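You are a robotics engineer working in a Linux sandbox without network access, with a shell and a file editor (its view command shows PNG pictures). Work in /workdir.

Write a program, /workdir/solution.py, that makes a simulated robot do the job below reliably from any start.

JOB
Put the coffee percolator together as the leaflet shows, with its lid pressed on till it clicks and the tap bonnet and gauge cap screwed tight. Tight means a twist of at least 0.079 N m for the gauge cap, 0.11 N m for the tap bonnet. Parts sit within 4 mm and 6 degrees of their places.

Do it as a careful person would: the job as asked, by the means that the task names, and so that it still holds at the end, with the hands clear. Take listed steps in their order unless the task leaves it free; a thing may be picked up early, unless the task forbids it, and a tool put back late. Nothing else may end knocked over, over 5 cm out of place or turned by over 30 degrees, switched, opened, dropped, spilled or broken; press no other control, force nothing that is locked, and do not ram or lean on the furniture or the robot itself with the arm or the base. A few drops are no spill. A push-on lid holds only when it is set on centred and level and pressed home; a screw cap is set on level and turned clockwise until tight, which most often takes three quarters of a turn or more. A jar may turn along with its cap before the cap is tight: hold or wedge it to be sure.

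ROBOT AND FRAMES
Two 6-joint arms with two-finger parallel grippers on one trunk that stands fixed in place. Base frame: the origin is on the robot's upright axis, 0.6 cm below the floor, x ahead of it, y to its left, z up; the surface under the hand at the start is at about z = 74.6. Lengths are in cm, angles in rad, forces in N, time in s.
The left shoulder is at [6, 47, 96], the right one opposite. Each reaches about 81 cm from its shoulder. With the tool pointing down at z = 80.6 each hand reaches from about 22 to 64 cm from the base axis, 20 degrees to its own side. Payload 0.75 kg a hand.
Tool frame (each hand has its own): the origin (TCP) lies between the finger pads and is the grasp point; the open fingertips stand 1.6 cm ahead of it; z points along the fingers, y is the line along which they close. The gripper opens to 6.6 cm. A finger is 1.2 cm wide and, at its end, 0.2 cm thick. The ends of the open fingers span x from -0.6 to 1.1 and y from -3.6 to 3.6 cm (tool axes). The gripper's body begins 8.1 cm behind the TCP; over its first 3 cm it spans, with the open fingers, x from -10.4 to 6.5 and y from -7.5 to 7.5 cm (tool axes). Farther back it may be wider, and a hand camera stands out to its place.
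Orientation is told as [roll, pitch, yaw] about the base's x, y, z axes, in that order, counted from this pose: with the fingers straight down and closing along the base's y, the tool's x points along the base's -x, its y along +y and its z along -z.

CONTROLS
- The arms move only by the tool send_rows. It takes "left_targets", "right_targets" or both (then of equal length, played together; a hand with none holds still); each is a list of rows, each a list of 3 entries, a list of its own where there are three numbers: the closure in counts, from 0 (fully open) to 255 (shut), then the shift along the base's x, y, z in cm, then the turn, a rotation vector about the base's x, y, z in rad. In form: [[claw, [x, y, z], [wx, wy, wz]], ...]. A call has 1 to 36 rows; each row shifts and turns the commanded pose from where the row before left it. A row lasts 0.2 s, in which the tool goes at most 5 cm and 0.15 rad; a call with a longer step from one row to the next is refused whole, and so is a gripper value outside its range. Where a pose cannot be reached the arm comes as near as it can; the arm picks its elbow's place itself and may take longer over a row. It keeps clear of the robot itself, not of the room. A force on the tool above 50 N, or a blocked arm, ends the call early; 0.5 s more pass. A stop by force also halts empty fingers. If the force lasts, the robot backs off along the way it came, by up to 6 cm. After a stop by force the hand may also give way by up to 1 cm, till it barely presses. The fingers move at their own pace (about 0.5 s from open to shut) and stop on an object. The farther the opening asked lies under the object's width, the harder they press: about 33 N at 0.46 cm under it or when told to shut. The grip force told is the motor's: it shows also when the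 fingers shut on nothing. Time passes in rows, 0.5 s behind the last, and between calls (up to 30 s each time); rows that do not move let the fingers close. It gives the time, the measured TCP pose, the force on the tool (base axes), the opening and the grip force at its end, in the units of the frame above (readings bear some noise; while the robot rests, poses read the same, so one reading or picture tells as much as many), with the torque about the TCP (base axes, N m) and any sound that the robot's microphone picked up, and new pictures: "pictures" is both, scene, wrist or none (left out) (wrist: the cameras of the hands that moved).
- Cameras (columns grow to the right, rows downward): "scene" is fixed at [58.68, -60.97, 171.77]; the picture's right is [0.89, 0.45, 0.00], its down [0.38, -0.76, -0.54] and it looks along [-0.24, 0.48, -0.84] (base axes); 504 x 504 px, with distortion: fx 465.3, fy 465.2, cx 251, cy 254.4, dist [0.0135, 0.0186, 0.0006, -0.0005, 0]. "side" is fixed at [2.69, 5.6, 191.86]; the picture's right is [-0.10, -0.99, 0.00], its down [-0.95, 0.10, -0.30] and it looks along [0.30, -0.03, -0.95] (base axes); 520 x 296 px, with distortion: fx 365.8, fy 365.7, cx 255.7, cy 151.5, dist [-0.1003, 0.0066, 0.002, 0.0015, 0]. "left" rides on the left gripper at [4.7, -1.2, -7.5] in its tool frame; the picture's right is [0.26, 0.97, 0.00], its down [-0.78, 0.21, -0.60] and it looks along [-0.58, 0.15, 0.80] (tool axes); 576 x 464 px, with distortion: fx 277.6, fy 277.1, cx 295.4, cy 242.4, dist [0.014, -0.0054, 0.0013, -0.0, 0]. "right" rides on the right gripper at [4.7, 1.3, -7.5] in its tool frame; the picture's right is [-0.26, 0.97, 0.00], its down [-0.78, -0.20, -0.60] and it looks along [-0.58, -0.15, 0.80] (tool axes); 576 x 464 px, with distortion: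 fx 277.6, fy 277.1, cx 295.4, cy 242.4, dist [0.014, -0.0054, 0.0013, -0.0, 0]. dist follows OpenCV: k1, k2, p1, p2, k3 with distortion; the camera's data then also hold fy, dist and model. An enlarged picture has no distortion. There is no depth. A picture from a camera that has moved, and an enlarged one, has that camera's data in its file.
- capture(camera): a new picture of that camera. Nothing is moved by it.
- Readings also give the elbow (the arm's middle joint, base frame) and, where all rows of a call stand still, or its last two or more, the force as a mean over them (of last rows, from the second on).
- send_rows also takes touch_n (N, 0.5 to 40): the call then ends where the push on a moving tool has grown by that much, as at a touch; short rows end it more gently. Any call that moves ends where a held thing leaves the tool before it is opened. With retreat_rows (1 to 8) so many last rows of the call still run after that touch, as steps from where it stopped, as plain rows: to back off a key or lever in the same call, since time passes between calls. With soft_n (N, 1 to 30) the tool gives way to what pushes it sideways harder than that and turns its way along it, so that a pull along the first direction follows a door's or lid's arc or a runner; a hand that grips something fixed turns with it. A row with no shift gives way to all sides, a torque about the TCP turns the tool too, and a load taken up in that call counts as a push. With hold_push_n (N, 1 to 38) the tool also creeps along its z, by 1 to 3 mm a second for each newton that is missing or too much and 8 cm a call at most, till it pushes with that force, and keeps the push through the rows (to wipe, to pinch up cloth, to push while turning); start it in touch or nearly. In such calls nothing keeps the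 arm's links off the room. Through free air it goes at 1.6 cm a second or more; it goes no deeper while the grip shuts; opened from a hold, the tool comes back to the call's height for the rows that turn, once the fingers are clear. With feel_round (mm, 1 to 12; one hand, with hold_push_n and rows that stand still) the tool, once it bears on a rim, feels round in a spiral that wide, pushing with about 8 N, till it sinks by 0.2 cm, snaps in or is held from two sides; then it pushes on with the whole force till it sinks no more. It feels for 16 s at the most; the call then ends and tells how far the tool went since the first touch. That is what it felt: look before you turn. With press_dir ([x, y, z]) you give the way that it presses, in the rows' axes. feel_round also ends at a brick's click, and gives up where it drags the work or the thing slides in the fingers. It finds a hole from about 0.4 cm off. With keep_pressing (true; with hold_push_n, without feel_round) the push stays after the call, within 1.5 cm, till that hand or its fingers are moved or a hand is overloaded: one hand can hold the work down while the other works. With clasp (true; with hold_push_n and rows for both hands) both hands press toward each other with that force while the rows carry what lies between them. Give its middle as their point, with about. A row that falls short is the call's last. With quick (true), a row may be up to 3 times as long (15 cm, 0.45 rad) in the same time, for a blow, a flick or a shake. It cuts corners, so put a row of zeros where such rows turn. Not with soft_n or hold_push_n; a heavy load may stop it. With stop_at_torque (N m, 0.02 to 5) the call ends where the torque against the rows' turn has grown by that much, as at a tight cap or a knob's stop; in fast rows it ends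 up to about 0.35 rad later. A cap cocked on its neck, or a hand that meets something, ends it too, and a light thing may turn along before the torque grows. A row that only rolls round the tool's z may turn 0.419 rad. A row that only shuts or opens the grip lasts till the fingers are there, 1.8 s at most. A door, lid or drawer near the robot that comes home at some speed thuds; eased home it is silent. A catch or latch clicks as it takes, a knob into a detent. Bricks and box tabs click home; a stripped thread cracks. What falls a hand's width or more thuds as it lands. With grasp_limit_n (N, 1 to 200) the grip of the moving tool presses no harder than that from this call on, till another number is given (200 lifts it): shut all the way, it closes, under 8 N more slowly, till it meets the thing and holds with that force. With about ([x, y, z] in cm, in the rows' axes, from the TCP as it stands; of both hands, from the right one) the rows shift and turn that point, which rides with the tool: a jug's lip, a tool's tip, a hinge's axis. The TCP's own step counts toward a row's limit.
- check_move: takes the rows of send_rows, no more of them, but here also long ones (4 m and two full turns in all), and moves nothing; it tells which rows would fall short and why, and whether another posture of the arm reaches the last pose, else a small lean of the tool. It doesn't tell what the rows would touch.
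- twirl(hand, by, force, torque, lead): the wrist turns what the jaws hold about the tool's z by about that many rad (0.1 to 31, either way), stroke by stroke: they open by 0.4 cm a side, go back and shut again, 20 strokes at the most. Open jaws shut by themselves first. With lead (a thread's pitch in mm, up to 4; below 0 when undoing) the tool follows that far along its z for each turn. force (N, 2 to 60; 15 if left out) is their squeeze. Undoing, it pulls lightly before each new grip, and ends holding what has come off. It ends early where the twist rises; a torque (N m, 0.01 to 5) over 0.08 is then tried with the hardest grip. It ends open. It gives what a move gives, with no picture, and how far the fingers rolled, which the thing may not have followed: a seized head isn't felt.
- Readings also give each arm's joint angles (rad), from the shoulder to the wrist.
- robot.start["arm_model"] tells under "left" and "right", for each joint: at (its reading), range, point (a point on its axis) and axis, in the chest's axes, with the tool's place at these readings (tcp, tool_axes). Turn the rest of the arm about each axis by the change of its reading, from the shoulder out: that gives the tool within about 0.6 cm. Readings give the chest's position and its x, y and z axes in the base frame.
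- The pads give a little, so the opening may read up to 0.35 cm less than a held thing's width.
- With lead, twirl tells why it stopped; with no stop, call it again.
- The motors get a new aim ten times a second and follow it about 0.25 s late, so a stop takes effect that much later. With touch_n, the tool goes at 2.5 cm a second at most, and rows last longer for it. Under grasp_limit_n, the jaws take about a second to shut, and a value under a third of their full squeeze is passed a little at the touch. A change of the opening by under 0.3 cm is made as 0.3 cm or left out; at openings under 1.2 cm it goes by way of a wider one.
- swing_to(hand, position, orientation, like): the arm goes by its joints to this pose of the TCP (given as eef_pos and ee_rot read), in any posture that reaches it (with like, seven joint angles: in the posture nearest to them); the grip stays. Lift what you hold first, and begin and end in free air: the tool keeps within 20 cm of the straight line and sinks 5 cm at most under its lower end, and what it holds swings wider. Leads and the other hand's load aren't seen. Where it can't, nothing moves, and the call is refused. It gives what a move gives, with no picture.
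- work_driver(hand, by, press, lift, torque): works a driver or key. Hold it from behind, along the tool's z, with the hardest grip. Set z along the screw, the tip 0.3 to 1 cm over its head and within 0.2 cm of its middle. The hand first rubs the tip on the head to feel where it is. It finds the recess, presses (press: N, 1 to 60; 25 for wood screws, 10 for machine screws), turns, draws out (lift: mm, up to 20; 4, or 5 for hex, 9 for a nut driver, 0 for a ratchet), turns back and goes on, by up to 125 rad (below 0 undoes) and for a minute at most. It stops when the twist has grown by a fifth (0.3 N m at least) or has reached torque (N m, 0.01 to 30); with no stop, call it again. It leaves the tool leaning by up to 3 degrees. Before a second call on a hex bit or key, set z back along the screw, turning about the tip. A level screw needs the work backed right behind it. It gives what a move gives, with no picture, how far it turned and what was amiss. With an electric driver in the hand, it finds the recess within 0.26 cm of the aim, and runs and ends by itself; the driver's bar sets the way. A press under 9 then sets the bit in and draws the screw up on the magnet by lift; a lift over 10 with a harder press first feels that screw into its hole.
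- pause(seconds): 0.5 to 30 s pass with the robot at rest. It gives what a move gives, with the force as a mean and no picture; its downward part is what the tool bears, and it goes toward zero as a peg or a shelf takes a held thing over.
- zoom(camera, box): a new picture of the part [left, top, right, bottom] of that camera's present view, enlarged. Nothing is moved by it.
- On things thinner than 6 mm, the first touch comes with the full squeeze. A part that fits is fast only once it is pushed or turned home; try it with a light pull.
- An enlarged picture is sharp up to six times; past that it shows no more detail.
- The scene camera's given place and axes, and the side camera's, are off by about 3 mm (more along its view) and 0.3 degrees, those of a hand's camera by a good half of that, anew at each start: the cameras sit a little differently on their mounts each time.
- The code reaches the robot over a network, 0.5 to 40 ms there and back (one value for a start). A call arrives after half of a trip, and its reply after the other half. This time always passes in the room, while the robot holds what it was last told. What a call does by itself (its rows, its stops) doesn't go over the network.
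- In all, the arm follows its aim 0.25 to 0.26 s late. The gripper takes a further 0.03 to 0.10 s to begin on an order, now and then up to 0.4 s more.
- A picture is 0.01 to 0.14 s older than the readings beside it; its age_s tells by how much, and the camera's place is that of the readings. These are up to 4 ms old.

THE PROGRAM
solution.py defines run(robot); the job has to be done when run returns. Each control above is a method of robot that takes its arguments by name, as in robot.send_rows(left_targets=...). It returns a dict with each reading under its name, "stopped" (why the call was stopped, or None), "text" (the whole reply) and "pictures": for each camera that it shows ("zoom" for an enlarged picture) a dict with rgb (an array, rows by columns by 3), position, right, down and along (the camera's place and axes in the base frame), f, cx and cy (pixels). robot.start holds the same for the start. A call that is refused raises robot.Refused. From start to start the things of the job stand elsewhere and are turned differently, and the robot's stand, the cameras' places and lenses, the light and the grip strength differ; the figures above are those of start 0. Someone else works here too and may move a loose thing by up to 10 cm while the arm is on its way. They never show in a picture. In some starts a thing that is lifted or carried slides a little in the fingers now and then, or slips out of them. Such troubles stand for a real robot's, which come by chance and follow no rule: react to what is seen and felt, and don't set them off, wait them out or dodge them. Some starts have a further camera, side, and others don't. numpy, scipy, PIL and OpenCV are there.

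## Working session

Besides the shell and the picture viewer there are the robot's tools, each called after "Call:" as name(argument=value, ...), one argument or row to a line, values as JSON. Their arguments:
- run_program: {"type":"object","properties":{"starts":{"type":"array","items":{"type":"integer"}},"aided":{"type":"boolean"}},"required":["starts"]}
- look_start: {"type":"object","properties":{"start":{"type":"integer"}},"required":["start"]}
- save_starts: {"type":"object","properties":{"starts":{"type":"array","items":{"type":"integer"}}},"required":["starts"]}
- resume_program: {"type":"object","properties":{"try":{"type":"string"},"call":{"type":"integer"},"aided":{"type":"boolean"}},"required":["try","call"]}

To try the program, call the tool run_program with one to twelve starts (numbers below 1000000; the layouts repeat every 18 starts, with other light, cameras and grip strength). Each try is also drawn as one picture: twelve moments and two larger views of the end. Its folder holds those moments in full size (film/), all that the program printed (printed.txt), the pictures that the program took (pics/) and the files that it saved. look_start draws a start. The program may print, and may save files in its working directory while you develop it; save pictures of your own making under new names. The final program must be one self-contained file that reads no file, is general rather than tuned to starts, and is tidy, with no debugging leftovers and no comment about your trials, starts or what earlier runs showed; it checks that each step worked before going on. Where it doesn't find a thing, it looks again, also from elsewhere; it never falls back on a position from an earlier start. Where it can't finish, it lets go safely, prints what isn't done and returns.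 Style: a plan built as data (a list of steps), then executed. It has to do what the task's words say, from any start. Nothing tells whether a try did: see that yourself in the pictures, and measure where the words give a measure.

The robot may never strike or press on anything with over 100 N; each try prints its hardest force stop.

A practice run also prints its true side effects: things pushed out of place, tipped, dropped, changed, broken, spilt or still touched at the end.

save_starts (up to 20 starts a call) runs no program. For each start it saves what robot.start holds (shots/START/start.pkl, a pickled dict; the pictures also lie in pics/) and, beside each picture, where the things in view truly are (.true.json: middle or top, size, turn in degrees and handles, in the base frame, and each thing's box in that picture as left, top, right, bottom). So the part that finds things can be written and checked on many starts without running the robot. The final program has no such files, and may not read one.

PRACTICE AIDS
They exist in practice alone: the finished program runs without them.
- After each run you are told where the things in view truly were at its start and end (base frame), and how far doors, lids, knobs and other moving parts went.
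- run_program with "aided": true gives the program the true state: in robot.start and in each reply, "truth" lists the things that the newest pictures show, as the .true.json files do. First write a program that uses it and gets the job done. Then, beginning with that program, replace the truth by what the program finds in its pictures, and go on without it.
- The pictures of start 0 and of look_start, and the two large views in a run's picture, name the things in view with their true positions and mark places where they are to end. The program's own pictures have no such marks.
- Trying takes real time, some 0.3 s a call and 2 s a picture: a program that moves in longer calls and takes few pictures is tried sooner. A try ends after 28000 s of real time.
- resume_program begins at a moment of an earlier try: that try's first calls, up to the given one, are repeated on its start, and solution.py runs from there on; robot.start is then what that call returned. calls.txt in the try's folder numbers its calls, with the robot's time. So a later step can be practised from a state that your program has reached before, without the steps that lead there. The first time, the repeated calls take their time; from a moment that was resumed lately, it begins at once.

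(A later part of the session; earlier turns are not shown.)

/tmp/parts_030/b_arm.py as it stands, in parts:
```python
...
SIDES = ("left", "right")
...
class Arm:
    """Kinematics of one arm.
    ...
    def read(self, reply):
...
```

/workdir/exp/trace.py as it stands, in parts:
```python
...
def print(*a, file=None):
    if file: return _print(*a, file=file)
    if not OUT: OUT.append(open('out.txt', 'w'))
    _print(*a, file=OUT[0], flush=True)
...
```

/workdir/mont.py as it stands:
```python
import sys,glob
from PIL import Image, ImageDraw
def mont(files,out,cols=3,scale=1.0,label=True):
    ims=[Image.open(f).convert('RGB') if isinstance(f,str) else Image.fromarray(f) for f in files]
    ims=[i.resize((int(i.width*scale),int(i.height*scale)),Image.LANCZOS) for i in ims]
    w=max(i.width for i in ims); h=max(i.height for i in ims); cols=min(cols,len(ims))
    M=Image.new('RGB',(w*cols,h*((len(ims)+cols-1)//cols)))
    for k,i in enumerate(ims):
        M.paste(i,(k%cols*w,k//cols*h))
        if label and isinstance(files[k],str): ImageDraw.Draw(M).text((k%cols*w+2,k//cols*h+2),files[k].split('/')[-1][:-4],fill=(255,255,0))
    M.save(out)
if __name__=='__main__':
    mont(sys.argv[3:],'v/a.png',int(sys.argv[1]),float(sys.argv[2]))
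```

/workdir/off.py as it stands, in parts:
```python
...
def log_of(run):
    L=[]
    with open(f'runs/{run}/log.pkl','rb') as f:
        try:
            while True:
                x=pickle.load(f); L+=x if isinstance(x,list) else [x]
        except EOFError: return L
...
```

Call:
run_program(
  starts=[4,5,6,7,8,9,10,11],
  aided=true,
)

```text
start 4: the program ran to its end; ended at 1515 s after 730 calls; force stops 0; side effects: none; picture: runs/030_start4/film.png
truly, at the start (base frame, cm): percolator pot middle [58.2, 6.0, 84.2], turned 92.0 degrees; pump stem middle [34.4, 24.1, 81.0], turned 119.0 degrees; stem spring middle [40.3, 16.1, 75.3], turned 173.0 degrees; coffee basket middle [47.0, 27.5, 76.5], turned 178.0 degrees; water spreader middle [41.3, 47.8, 74.9], turned 99.0 degrees; gauge tube middle [51.0, -30.4, 79.9], turned -83.0 degrees; tap seal middle [39.6, 3.8, 75.3], turned -34.0 degrees; percolator lid middle [43.1, -17.4, 76.5], turned 98.0 degrees; gauge cap middle [50.7, -41.3, 75.3], turned 14.0 degrees; tap bonnet middle [39.8, -3.9, 76.0], turned 171.0 degrees; tube holder middle [51.0, -30.4, 75.7], turned -83.0 degrees; leaflet middle [66.1, 42.5, 87.5], turned -85.0 degrees
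truly, at the end (base frame, cm): percolator pot middle [48.9, -7.3, 84.2], turned -50.0 degrees; pump stem middle [52.8, -4.1, 87.0], turned -15.0 degrees; stem spring middle [52.7, -4.0, 85.8], turned 130.0 degrees; coffee basket middle [52.8, -4.1, 89.2], turned -131.0 degrees; water spreader middle [52.7, -4.1, 92.1], turned -178.0 degrees; gauge tube middle [43.7, -11.8, 87.4], turned -67.0 degrees; tap seal middle [39.5, -15.3, 83.0], turned 32.0 degrees; percolator lid middle [52.8, -4.0, 95.7], turned 103.0 degrees; gauge cap middle [43.6, -11.7, 91.9], turned 169.0 degrees; tap bonnet middle [39.4, -15.3, 84.9], turned -169.0 degrees

start 5: the program ran to its end; ended at 1591 s after 757 calls; force stops 1, the hardest at 50 N; side effects: none; picture: runs/030_start5/film.png
truly, at the start (base frame, cm): percolator pot middle [52.4, 5.1, 84.4], turned -85.0 degrees; pump stem middle [34.0, -2.9, 81.2], turned -136.0 degrees; stem spring middle [28.2, 20.2, 75.5], turned 165.0 degrees; coffee basket middle [38.8, 23.1, 76.7], turned -1.0 degrees; water spreader middle [37.2, 39.5, 75.1], turned 163.0 degrees; gauge tube middle [47.9, -38.7, 80.1], turned -106.0 degrees; tap seal middle [32.7, -39.1, 75.5], turned 40.0 degrees; percolator lid middle [44.5, -22.0, 76.7], turned 91.0 degrees; gauge cap middle [47.2, -45.2, 75.5], turned 156.0 degrees; tap bonnet middle [31.3, -21.4, 76.2], turned -55.0 degrees; tube holder middle [47.9, -38.7, 75.9], turned -106.0 degrees
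truly, at the end (base frame, cm): percolator pot middle [40.6, -2.7, 84.4], turned -35.0 degrees; pump stem middle [43.5, 1.5, 87.2], turned -175.0 degrees; coffee basket middle [43.5, 1.5, 89.4], turned 65.0 degrees; water spreader middle [43.5, 1.5, 92.3], turned -100.0 degrees; gauge tube middle [36.7, -8.3, 87.6], turned 38.0 degrees; tap seal middle [33.6, -12.8, 83.2], turned 151.0 degrees; percolator lid middle [43.5, 1.5, 95.9], turned -142.0 degrees; gauge cap middle [36.7, -8.3, 92.1], turned -79.0 degrees; tap bonnet middle [33.5, -12.9, 85.1], turned -166.0 degrees; tube holder middle [47.9, -38.7, 75.9], turned -106.0 degrees

start 6: the program ran to its end; ended at 881 s after 249 calls; force stops 6, the hardest at 71 N; side effects: none; picture: runs/030_start6/film.png
truly, at the start (base frame, cm): percolator pot middle [56.0, -11.4, 84.0], turned -84.0 degrees; pump stem middle [40.0, 7.7, 80.7], turned -63.0 degrees; stem spring middle [37.7, 15.4, 75.1], turned 114.0 degrees; coffee basket middle [51.6, 10.6, 76.2], turned -82.0 degrees; water spreader middle [47.7, 26.6, 74.7], turned -39.0 degrees; gauge tube middle [57.4, -54.2, 79.7], turned -68.0 degrees; tap seal middle [38.7, -21.8, 75.1], turned 93.0 degrees; percolator lid middle [52.1, -33.9, 76.3], turned 93.0 degrees; gauge cap middle [43.8, -51.6, 75.1], turned -32.0 degrees; tap bonnet middle [39.7, -29.0, 75.8], turned 97.0 degrees; tube holder middle [57.4, -54.2, 75.5], turned -68.0 degrees; leaflet middle [72.4, -46.5, 87.2], turned 93.0 degrees
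truly, at the end (base frame, cm): percolator pot middle [47.8, -13.0, 84.0], turned 20.0 degrees; pump stem middle [40.0, 7.7, 80.7], turned -63.0 degrees; stem spring middle [37.7, 15.4, 75.1], turned 114.0 degrees; coffee basket middle [51.6, 10.6, 76.2], turned -82.0 degrees; water spreader middle [47.7, 26.6, 74.7], turned -39.0 degrees; gauge tube middle [57.4, -54.2, 79.7], turned -68.0 degrees; tap seal middle [38.7, -21.8, 75.1], turned 93.0 degrees; percolator lid middle [52.1, -33.9, 76.3], turned 93.0 degrees; gauge cap middle [43.8, -51.6, 75.1], turned -32.0 degrees; tap bonnet middle [39.7, -29.0, 75.8], turned 97.0 degrees; stand mixer plug middle [42.2, 83.2, 99.0], turned 93.0 degrees; stand mixer cord middle [47.3, 80.6, 92.8]
truly, parts that move: stand mixer head turns from 0 (shut) to 50 (open) degrees: -0 at the start, -0 to -0 on the way, -0 at the end; stand mixer beater turns from 0 (shut) to 180 (open) degrees: 0 at the start, 0 to 0 on the way, 0 at the end
FAILED at step 1

start 7: the program ran to its end; ended at 928 s after 283 calls; force stops 7, the hardest at 56 N; side effects: none; picture: runs/030_start7/film.png
truly, at the start (base frame, cm): percolator pot middle [47.2, -12.0, 83.0], turned -92.0 degrees; pump stem middle [28.5, 3.6, 79.8], turned 134.0 degrees; stem spring middle [45.3, 23.3, 74.1], turned 123.0 degrees; coffee basket middle [40.8, 6.7, 75.3], turned -88.0 degrees; water spreader middle [34.2, 19.8, 73.7], turned -9.0 degrees; gauge tube middle [33.7, -54.7, 78.7], turned -63.0 degrees; tap seal middle [28.8, -8.5, 74.1], turned -22.0 degrees; percolator lid middle [38.8, -36.3, 75.3], turned 90.0 degrees; gauge cap middle [25.9, -35.7, 74.1], turned 26.0 degrees; tap bonnet middle [26.9, -17.5,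 74.8], turned 130.0 degrees; leaflet middle [57.8, 23.9, 86.3], turned -90.0 degrees
truly, at the end (base frame, cm): percolator pot middle [47.2, -12.0, 83.0], turned -92.0 degrees; pump stem middle [52.3, -12.2, 85.8], turned 57.0 degrees; stem spring middle [45.3, 23.3, 74.1], turned 123.0 degrees; coffee basket middle [40.8, 6.7, 75.3], turned -88.0 degrees; water spreader middle [34.2, 19.8, 73.7], turned -9.0 degrees; gauge tube middle [33.7, -54.7, 78.7], turned -63.0 degrees; tap seal middle [28.8, -8.5, 74.1], turned -22.0 degrees; percolator lid middle [38.8, -36.3, 75.3], turned 90.0 degrees; gauge cap middle [25.9, -35.7, 74.1], turned 26.0 degrees; tap bonnet middle [26.9, -17.5, 74.8], turned 130.0 degrees; tube holder middle [33.7, -54.7, 74.5], turned -63.0 degrees; stand mixer cord middle [39.7, 78.3, 91.8]; stand mixer middle [61.2, 73.1, 101.7], turned 90.0 degrees
truly, parts that move: stand mixer head turns from 0 (shut) to 50 (open) degrees: -0 at the start, -0 to -0 on the way, -0 at the end; stand mixer beater turns from 0 (shut) to 180 (open) degrees: 0 at the start, 0 to 0 on the way, 0 at the end
FAILED at step 2

start 8: the program ran to its end; ended at 1894 s after 881 calls; force stops 0; side effects: none; picture: runs/030_start8/film.png
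truly, at the start (base frame, cm): percolator pot middle [54.6, -4.9, 84.6], turned -91.0 degrees; pump stem middle [35.2, 14.4, 81.3], turned -39.0 degrees; stem spring middle [33.7, -6.0, 75.7], turned -68.0 degrees; coffee basket middle [47.0, 16.1, 76.8], turned -69.0 degrees; water spreader middle [38.5, 34.0, 75.3], turned -131.0 degrees; gauge tube middle [44.9, -46.3, 80.3], turned -73.0 degrees; tap seal middle [38.8, -42.7, 75.7], turned -91.0 degrees; percolator lid middle [45.0, -26.9, 76.9], turned 89.0 degrees; gauge cap middle [30.7, -24.9, 75.7], turned -88.0 degrees; tap bonnet middle [36.7, -53.6, 76.4], turned -19.0 degrees; tube holder middle [44.9, -46.3, 76.1], turned -73.0 degrees; leaflet middle [64.5, 33.4, 87.8], turned -88.0 degrees
truly, at the end (base frame, cm): percolator pot middle [42.2, -4.5, 84.6], turned -43.0 degrees; pump stem middle [45.7, -0.7, 87.3], turned 19.0 degrees; coffee basket middle [45.7, -0.7, 89.5], turned -98.0 degrees; water spreader middle [45.7, -0.7, 92.5], turned 9.0 degrees; gauge tube middle [37.5, -9.5, 87.8], turned 113.0 degrees; tap seal middle [33.8, -13.5, 83.3], turned -93.0 degrees; percolator lid middle [45.7, -0.7, 96.1], turned -20.0 degrees; gauge cap middle [37.5, -9.5, 92.3], turned 84.0 degrees; tap bonnet middle [33.8, -13.5, 85.3], turned -65.0 degrees; tube holder middle [45.0, -46.3, 76.1], turned -73.0 degrees; stand mixer plug middle [37.9, 89.6, 99.6], turned 92.0 degrees; stand mixer cord middle [43.0, 86.9, 93.3]
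truly, parts that move: stand mixer head turns from 0 (shut) to 50 (open) degrees: -0 at the start, -0 to -0 on the way, -0 at the end

start 9: the program ran to its end; ended at 1323 s after 658 calls; force stops 0; side effects: none; picture: runs/030_start9/film.png
truly, at the start (base frame, cm): percolator pot middle [46.0, 1.9, 83.6], turned -86.0 degrees; pump stem middle [27.3, 8.5, 80.3], turned -104.0 degrees; stem spring middle [43.8, 44.3, 74.7], turned 4.0 degrees; coffee basket middle [35.4, 20.6, 75.8], turned -99.0 degrees; water spreader middle [33.0, 34.6, 74.3], turned -80.0 degrees; gauge tube middle [38.1, -37.6, 79.3], turned -88.0 degrees; tap seal middle [29.5, -16.0, 74.7], turned 55.0 degrees; percolator lid middle [41.3, -21.7, 75.9], turned 94.0 degrees; gauge cap middle [30.1, -29.2, 74.7], turned 172.0 degrees; tap bonnet middle [30.0, -37.0, 75.4], turned -75.0 degrees; leaflet middle [57.1, 40.2, 86.8], turned -86.0 degrees; tube holder middle [38.1, -37.6, 75.1], turned -88.0 degrees; brass cross middle [70.6, -6.7, 76.7], turned 94.0 degrees; leaflet middle [61.9, -33.7, 86.8], turned 94.0 degrees
truly, at the end (base frame, cm): percolator pot middle [36.5, -3.5, 83.6], turned -67.0 degrees; pump stem middle [41.3, -1.6, 86.3], turned -176.0 degrees; coffee basket middle [41.4, -1.6, 88.5], turned 10.0 degrees; water spreader middle [41.4, -1.6, 91.5], turned 60.0 degrees; gauge tube middle [30.3, -6.1, 86.8], turned 20.0 degrees; tap seal middle [25.2, -8.2, 82.3], turned -160.0 degrees; percolator lid middle [41.3, -1.5, 95.1], turned 41.0 degrees; gauge cap middle [30.2, -6.1, 91.3], turned -156.0 degrees; tap bonnet middle [25.1, -8.2, 84.3], turned -157.0 degrees; tube holder middle [38.1, -37.7, 75.1], turned -88.0 degrees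; leaflet middle [57.1, 40.2, 86.8], turned -86.0 degrees
truly, parts that move: stand mixer head turns from 0 (shut) to 50 (open) degrees: -0 at the start, -0 to -0 on the way, -0 at the end

start 10: the program ran to its end; ended at 963 s after 329 calls; force stops 4, the hardest at 60 N; side effects: none; picture: runs/030_start10/film.png
truly, at the start (base frame, cm): percolator pot middle [55.9, -5.8, 83.7], turned -87.0 degrees; pump stem middle [33.6, 15.4, 80.5], turned 180.0 degrees; stem spring middle [31.7, 2.7, 74.8], turned 43.0 degrees; coffee basket middle [47.1, 12.9, 76.0], turned -91.0 degrees; water spreader middle [40.3, 32.8, 74.4], turned 131.0 degrees; gauge tube middle [49.8, -49.5, 79.4], turned -85.0 degrees; tap seal middle [34.7, -5.8, 74.8], turned 92.0 degrees; percolator lid middle [46.2, -30.1, 76.0], turned 92.0 degrees; gauge cap middle [39.5, -42.7, 74.8], turned -13.0 degrees; tap bonnet middle [32.6, -26.0, 75.5], turned -165.0 degrees; leaflet middle [64.0, 31.2, 87.0], turned -88.0 degrees
truly, at the end (base frame, cm): percolator pot middle [43.5, -10.1, 83.7], turned -50.0 degrees; pump stem middle [47.4, -6.7, 86.5], turned 165.0 degrees; stem spring middle [47.4, -6.7, 85.3], turned 18.0 degrees; coffee basket middle [47.1, 12.9, 76.0], turned -91.0 degrees; water spreader middle [40.3, 32.8, 74.4], turned 131.0 degrees; gauge tube middle [49.8, -49.5, 79.4], turned -85.0 degrees; tap seal middle [35.1, 2.3, 74.8], turned 102.0 degrees; percolator lid middle [46.2, -30.1, 76.0], turned 92.0 degrees; gauge cap middle [39.5, -42.7, 74.8], turned -13.0 degrees; tap bonnet middle [32.6, -26.0, 75.5], turned -165.0 degrees; tube holder middle [49.8, -49.5, 75.2], turned -85.0 degrees
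truly, parts that move: stand mixer head turns from 0 (shut) to 50 (open) degrees: -0 at the start, -0 to -0 on the way, -0 at the end; stand mixer beater turns from 0 (shut) to 180 (open) degrees: 0 at the start, 0 to 0 on the way, 0 at the end
FAILED at step 3

start 11: the program ran to its end; ended at 900 s after 258 calls; force stops 5, the hardest at 55 N; side effects: none; picture: runs/030_start11/film.png
truly, at the start (base frame, cm): percolator pot middle [52.7, -1.0, 84.6], turned -100.0 degrees; pump stem middle [33.2, 5.3, 81.4], turned -10.0 degrees; stem spring middle [51.5, 26.6, 75.7], turned -91.0 degrees; coffee basket middle [40.0, 25.7, 76.9], turned 156.0 degrees; water spreader middle [40.2, 43.3, 75.3], turned -122.0 degrees; gauge tube middle [38.1, -42.0, 80.3], turned -98.0 degrees; tap seal middle [37.9, 15.1, 75.7], turned -60.0 degrees; percolator lid middle [43.6, -25.9, 76.9], turned 94.0 degrees; gauge cap middle [47.7, -50.9, 75.7], turned -36.0 degrees; tap bonnet middle [30.9, -20.3, 76.4], turned 95.0 degrees; leaflet middle [66.0, 35.9, 87.9], turned -91.0 degrees
truly, at the end (base frame, cm): percolator pot middle [43.7, -2.2, 84.6], turned -56.0 degrees; pump stem middle [33.2, 5.3, 81.4], turned -10.0 degrees; stem spring middle [51.5, 26.6, 75.7], turned -91.0 degrees; coffee basket middle [40.0, 25.7, 76.9], turned 156.0 degrees; water spreader middle [40.2, 43.3, 75.3], turned -122.0 degrees; gauge tube middle [38.1, -42.0, 80.3], turned -98.0 degrees; tap seal middle [37.9, 15.1, 75.7], turned -60.0 degrees; percolator lid middle [43.6, -25.9, 76.9], turned 94.0 degrees; gauge cap middle [47.7, -50.9, 75.7], turned -36.0 degrees; tap bonnet middle [30.9, -20.3, 76.4], turned 95.0 degrees; tube holder middle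 [38.1, -42.0, 76.1], turned -98.0 degrees
truly, parts that move: stand mixer head turns from 0 (shut) to 50 (open) degrees: -0 at the start, -0 to -0 on the way, -0 at the end
FAILED at step 1
```

```bash
cd /workdir && W=190 ./s
```

```text
--- runs/030_start4 #726 step 10 take t #730 end 
#115  slide the spring onto the stem: the stem spring is no longer where it was seen
--- runs/030_start5 #752 step 10 take t #757 end 
#255  press the lid on till it clicks: stopped in row 8 (right hand): the held thing left the tool; the commanded pose is now the measured one
#291  press the lid on till it clicks: stopped in row 12 (right hand): the force on the tool passed its limit at 50 N (the readings are from after the stop); the commanded pose is now the me
--- runs/030_start6 #16 step 1 stand th #249 end 
#33  stand the pump stem in the well: stopped in row 9 (right hand): the held thing left the tool; the commanded pose is now the measured one
#70  stand the pump stem in the well: stopped in row 2 (right hand): the force on the tool passed its limit at 71 N (the readings are from after the stop); the commanded pose is now the meas
#103  stand the pump stem in the well: stopped in row 3 (right hand): the force on the tool passed its limit at 50 N (the readings are from after the stop); the commanded pose is now the mea
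#136  stand the pump stem in the well: stopped in row 4 (right hand): the force on the tool passed its limit at 50 N (the readings are from after the stop); the commanded pose is now the mea
#172  stand the pump stem in the well: stopped in row 10 (right hand): the force on the tool passed its limit at 63 N (the readings are from after the stop); the commanded pose is now the me
#208  stand the pump stem in the well: stopped in row 8 (right hand): the force on the tool passed its limit at 55 N (the readings are from after the stop); the commanded pose is now the mea
#244  stand the pump stem in the well: stopped in row 8 (right hand): the force on the tool passed its limit at 54 N (the readings are from after the stop); the commanded pose is now the mea
--- runs/030_start7 #66 step 2 slide th #283 end 
#79  slide the spring onto the stem: stopped in row 4 (right hand): the force on the tool passed its limit at 51 N (the readings are from after the stop); the commanded pose is now the measu
#113  slide the spring onto the stem: stopped in row 4 (right hand): the force on the tool passed its limit at 50 N (the readings are from after the stop); the commanded pose is now the meas
#146  slide the spring onto the stem: stopped in row 3 (right hand): the force on the tool passed its limit at 56 N (the readings are from after the stop); the commanded pose is now the meas
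#179  slide the spring onto the stem: stopped in row 4 (right hand): the force on the tool passed its limit at 50 N (the readings are from after the stop); the commanded pose is now the meas
#211  slide the spring onto the stem: stopped in row 4 (right hand): the force on the tool passed its limit at 50 N (the readings are from after the stop); the commanded pose is now the meas
#245  slide the spring onto the stem: stopped in row 4 (right hand): the force on the tool passed its limit at 55 N (the readings are from after the stop); the commanded pose is now the meas
#278  slide the spring onto the stem: stopped in row 4 (right hand): the force on the tool passed its limit at 50 N (the readings are from after the stop); the commanded pose is now the meas
--- runs/030_start8 #878 step 10 take t #881 end 
#54  stand the pump stem in the well: the pump stem can't be put down the way it sits in the fingers
#220  slide the basket onto the stem: the pot is no longer where it was seen
#323  lay the spreader on the basket: stopped in row 20 (left hand): the held thing left the tool; the commanded pose is now the measured one
#423  press the lid on till it clicks: stopped in row 5 (right hand): the held thing left the tool; the commanded pose is now the measured one
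--- runs/030_start9 #653 step 10 take t #658 end 
#33  stand the pump stem in the well: stopped in row 7 (right hand): the held thing left the tool; the commanded pose is now the measured one
--- runs/030_start10 #135 step 3 slide t #329 end 
#3  find the pot and its parts: stopped in row 15 (left hand): the force on the tool passed its limit at 53 N (the readings are from after the stop); the commanded pose is now the measured o
#152  slide the basket onto the stem: stopped in row 2 (right hand): the force on the tool passed its limit at 54 N (the readings are from after the stop); the commanded pose is now the meas
#187  slide the basket onto the stem: stopped in row 1 (right hand): the force on the tool passed its limit at 51 N (the readings are from after the stop); the commanded pose is now the meas
#227  slide the basket onto the stem: the coffee basket can't be put down the way it sits in the fingers
#254  slide the basket onto the stem: the tap seal is no longer where it was seen
#292  slide the basket onto the stem: stopped in row 2 (right hand): the force on the tool passed its limit at 60 N (the readings are from after the stop); the commanded pose is now the meas
#313  slide the basket onto the stem: the coffee basket can't be put down the way it sits in the fingers
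#329  slide the basket onto the stem: the coffee basket can't be put down the way it sits in the fingers
--- runs/030_start11 #16 step 1 stand th #258 end 
#42  stand the pump stem in the well: the pot is no longer where it was seen
#78  stand the pump stem in the well: stopped in row 11 (right hand): the force on the tool passed its limit at 52 N (the readings are from after the stop); the commanded pose is now the mea
#111  stand the pump stem in the well: stopped in row 2 (right hand): the force on the tool passed its limit at 52 N (the readings are from after the stop); the commanded pose is now the mea
#144  stand the pump stem in the well: stopped in row 4 (right hand): the force on the tool passed its limit at 55 N (the readings are from after the stop); the commanded pose is now the mea
#185  stand the pump stem in the well: the pot is no longer where it was seen
#218  stand the pump stem in the well: stopped in row 4 (right hand): the force on the tool passed its limit at 55 N (the readings are from after the stop); the commanded pose is now the mea
#253  stand the pump stem in the well: stopped in row 1 (right hand): the force on the tool passed its limit at 50 N (the readings are from after the stop); the commanded pose is now the mea
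```

```bash
cd /workdir && cat > t11.py <<'E'
from off import *
for run in sorted(glob.glob('runs/030_*')):
    run=run[5:]; L=log_of(run); arms=[Arm(s,L[0][2]) for s in SIDES]
    for n,(name,k,r) in enumerate(L):
        if r.get('stopped') and 'force' in r['stopped']:
            a=arms['right hand' in r['stopped']]; a.read(r); p=a.pose
            print(run[4:],n,a.side[0],'tcp',p[:3,3].round(),'z',p[:3,2].round(1),'q',a.motors,'F',a.force.round(),'T',a.torque.round(1),'rows',len(k[a.side+'_targets']),r['stopped'][11:17])
E
python3 t11.py | tr -s ' '; grep -m2 "passed its limit" runs/030_start7/out.txt
```

```text
start10 3 l tcp [ 31. 55. 105.] z [-0.1 -0.1 -1. ] q [ 0.34 -0.25 1.88 -0.02 1.64 0.54] F [-4. -4. 4.] T [0.1 0.1 0.3] rows 19 row 15
start10 152 r tcp [ 38. -16. 83.] z [ 0. -0. -1.] q [ 0.79 0.47 1.69 -0.04 0.96 0.08] F [1. 0. 1.] T [ 0.1 -0.1 -0. ] rows 4 row 2 
start10 187 r tcp [ 38. -16. 84.] z [ 0. -0. -1.] q [ 0.79 0.47 1.69 -0.04 0.96 0.08] F [-5. -7. 47.] T [-0.1 0. -0. ] rows 4 row 1 
start10 292 r tcp [ 36. -17. 83.] z [-0. -0. -1.] q [ 0.8 0.46 1.73 -0.01 0.97 -0.02] F [3. 1. 1.] T [-0. 0.2 -0.1] rows 4 row 2 
start11 78 r tcp [34. -9. 85.] z [ 0. 0.1 -1. ] q [0.91 0.52 1.55 0.04 1.02 0.4 ] F [2. 1. 4.] T [-0.2 -0. -0. ] rows 12 row 11
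start11 111 r tcp [34. -9. 85.] z [ 0. 0.1 -1. ] q [0.92 0.51 1.57 0.03 0.99 0.43] F [ 0. -0. -1.] T [-0. -0. 0.] rows 4 row 2 
start11 144 r tcp [34. -9. 85.] z [ 0. 0.1 -1. ] q [0.92 0.51 1.57 0.03 0.99 0.43] F [ 2. 0. 50.] T [0. 0. 0.] rows 4 row 4 
start11 218 r tcp [34. -8. 85.] z [ 0. 0.1 -1. ] q [0.93 0.53 1.55 0.03 1.01 0.35] F [ 3. -0. 49.] T [-0. 0.1 0. ] rows 4 row 4 
start11 253 r tcp [34. -8. 85.] z [ 0. 0.1 -1. ] q [0.93 0.53 1.54 0.03 1.01 0.35] F [ 1. 1. 48.] T [-0.1 -0. 0. ] rows 4 row 1 
start5 291 r tcp [ 34. -14. 84.] z [-0. 0. -1.] q [ 0.87 0.45 1.71 0.02 0.99 -0.34] F [2. 2. 1.] T [-0.1 0.2 -0.2] rows 12 row 12
start6 70 r tcp [ 47. -24. 83.] z [-0. -0. -1.] q [ 0.52 0.59 1.48 -0.01 1.11 -1.04] F [2. 3. 6.] T [-0. 0.1 0. ] rows 8 row 2 
start6 103 r tcp [ 48. -25. 84.] z [ 0. 0. -1.] q [ 0.49 0.53 1.56 -0.02 1. -1.01] F [ 1. 1. -1.] T [-0. 0. -0.] rows 4 row 3 
start6 136 r tcp [ 48. -25. 84.] z [ 0. 0. -1.] q [ 0.49 0.53 1.56 -0.01 0.99 -1.01] F [ 2. -0. 50.] T [-0. 0. 0.] rows 4 row 4 
start6 172 r tcp [ 50. -23. 83.] z [ 0. -0. -1.] q [ 0.51 0.66 1.35 -0.04 1.15 -1.28] F [1. 2. 3.] T [-0.4 -0. 0. ] rows 12 row 10
start6 208 r tcp [ 51. -24. 84.] z [ 0. -0. -1.] q [ 0.48 0.65 1.33 -0.03 1.13 -1.32] F [ 0. 0. -3.] T [-0. -0. 0.1] rows 12 row 8 
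start6 244 r tcp [ 52. -24. 84.] z [ 0. -0. -1.] q [ 0.48 0.68 1.29 -0.03 1.15 -1.37] F [0. 1. 4.] T [-0.1 0.1 0. ] rows 12 row 8 
start7 79 r tcp [ 36. -11. 83.] z [-0. 0.1 -1. ] q [0.84 0.54 1.58 0.08 1. 0.85] F [-5. -5. 49.] T [-0. 0. 0.] rows 4 row 4 
start7 113 r tcp [ 36. -12. 83.] z [-0. 0.1 -1. ] q [0.84 0.53 1.59 0.07 1.01 0.84] F [ 0. -7. 49.] T [-0. 0. -0.] rows 4 row 4 
start7 146 r tcp [ 36. -12. 83.] z [-0. 0.1 -1. ] q [0.84 0.53 1.59 0.08 1. 0.84] F [ 2. -1. 0.] T [ 0. 0.1 -0. ] rows 4 row 3 
start7 179 r tcp [ 36. -12. 83.] z [-0. 0.1 -1. ] q [0.83 0.54 1.58 0.08 1.01 0.86] F [ -4. -12. 48.] T [-0. 0. 0.] rows 4 row 4 
start7 211 r tcp [ 36. -12. 83.] z [-0. 0.1 -1. ] q [0.84 0.53 1.59 0.08 1. 0.85] F [ -7. -10. 48.] T [-0. 0.1 0. ] rows 4 row 4 
start7 245 r tcp [ 36. -12. 83.] z [-0. 0.1 -1. ] q [0.84 0.53 1.59 0.08 0.99 0.84] F [ 3. -2. 49.] T [-0. 0. 0.] rows 4 row 4 
start7 278 r tcp [ 36. -12. 83.] z [-0. 0.1 -1. ] q [0.84 0.53 1.59 0.08 1. 0.84] F [ -6. -10. 49.] T [-0. 0. -0.] rows 4 row 4 
   #79 send_rows stopped in row 4 (right hand): the force on the tool passed its limit at 51 N (the readings are from after the stop); the commanded pose is now the measured one
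Trouble while trying to slide the spring onto the stem: stopped in row 4 (right hand): the force on the tool passed its limit at 51 N (the readings are from after the stop); the commanded pose is now the measured one
```

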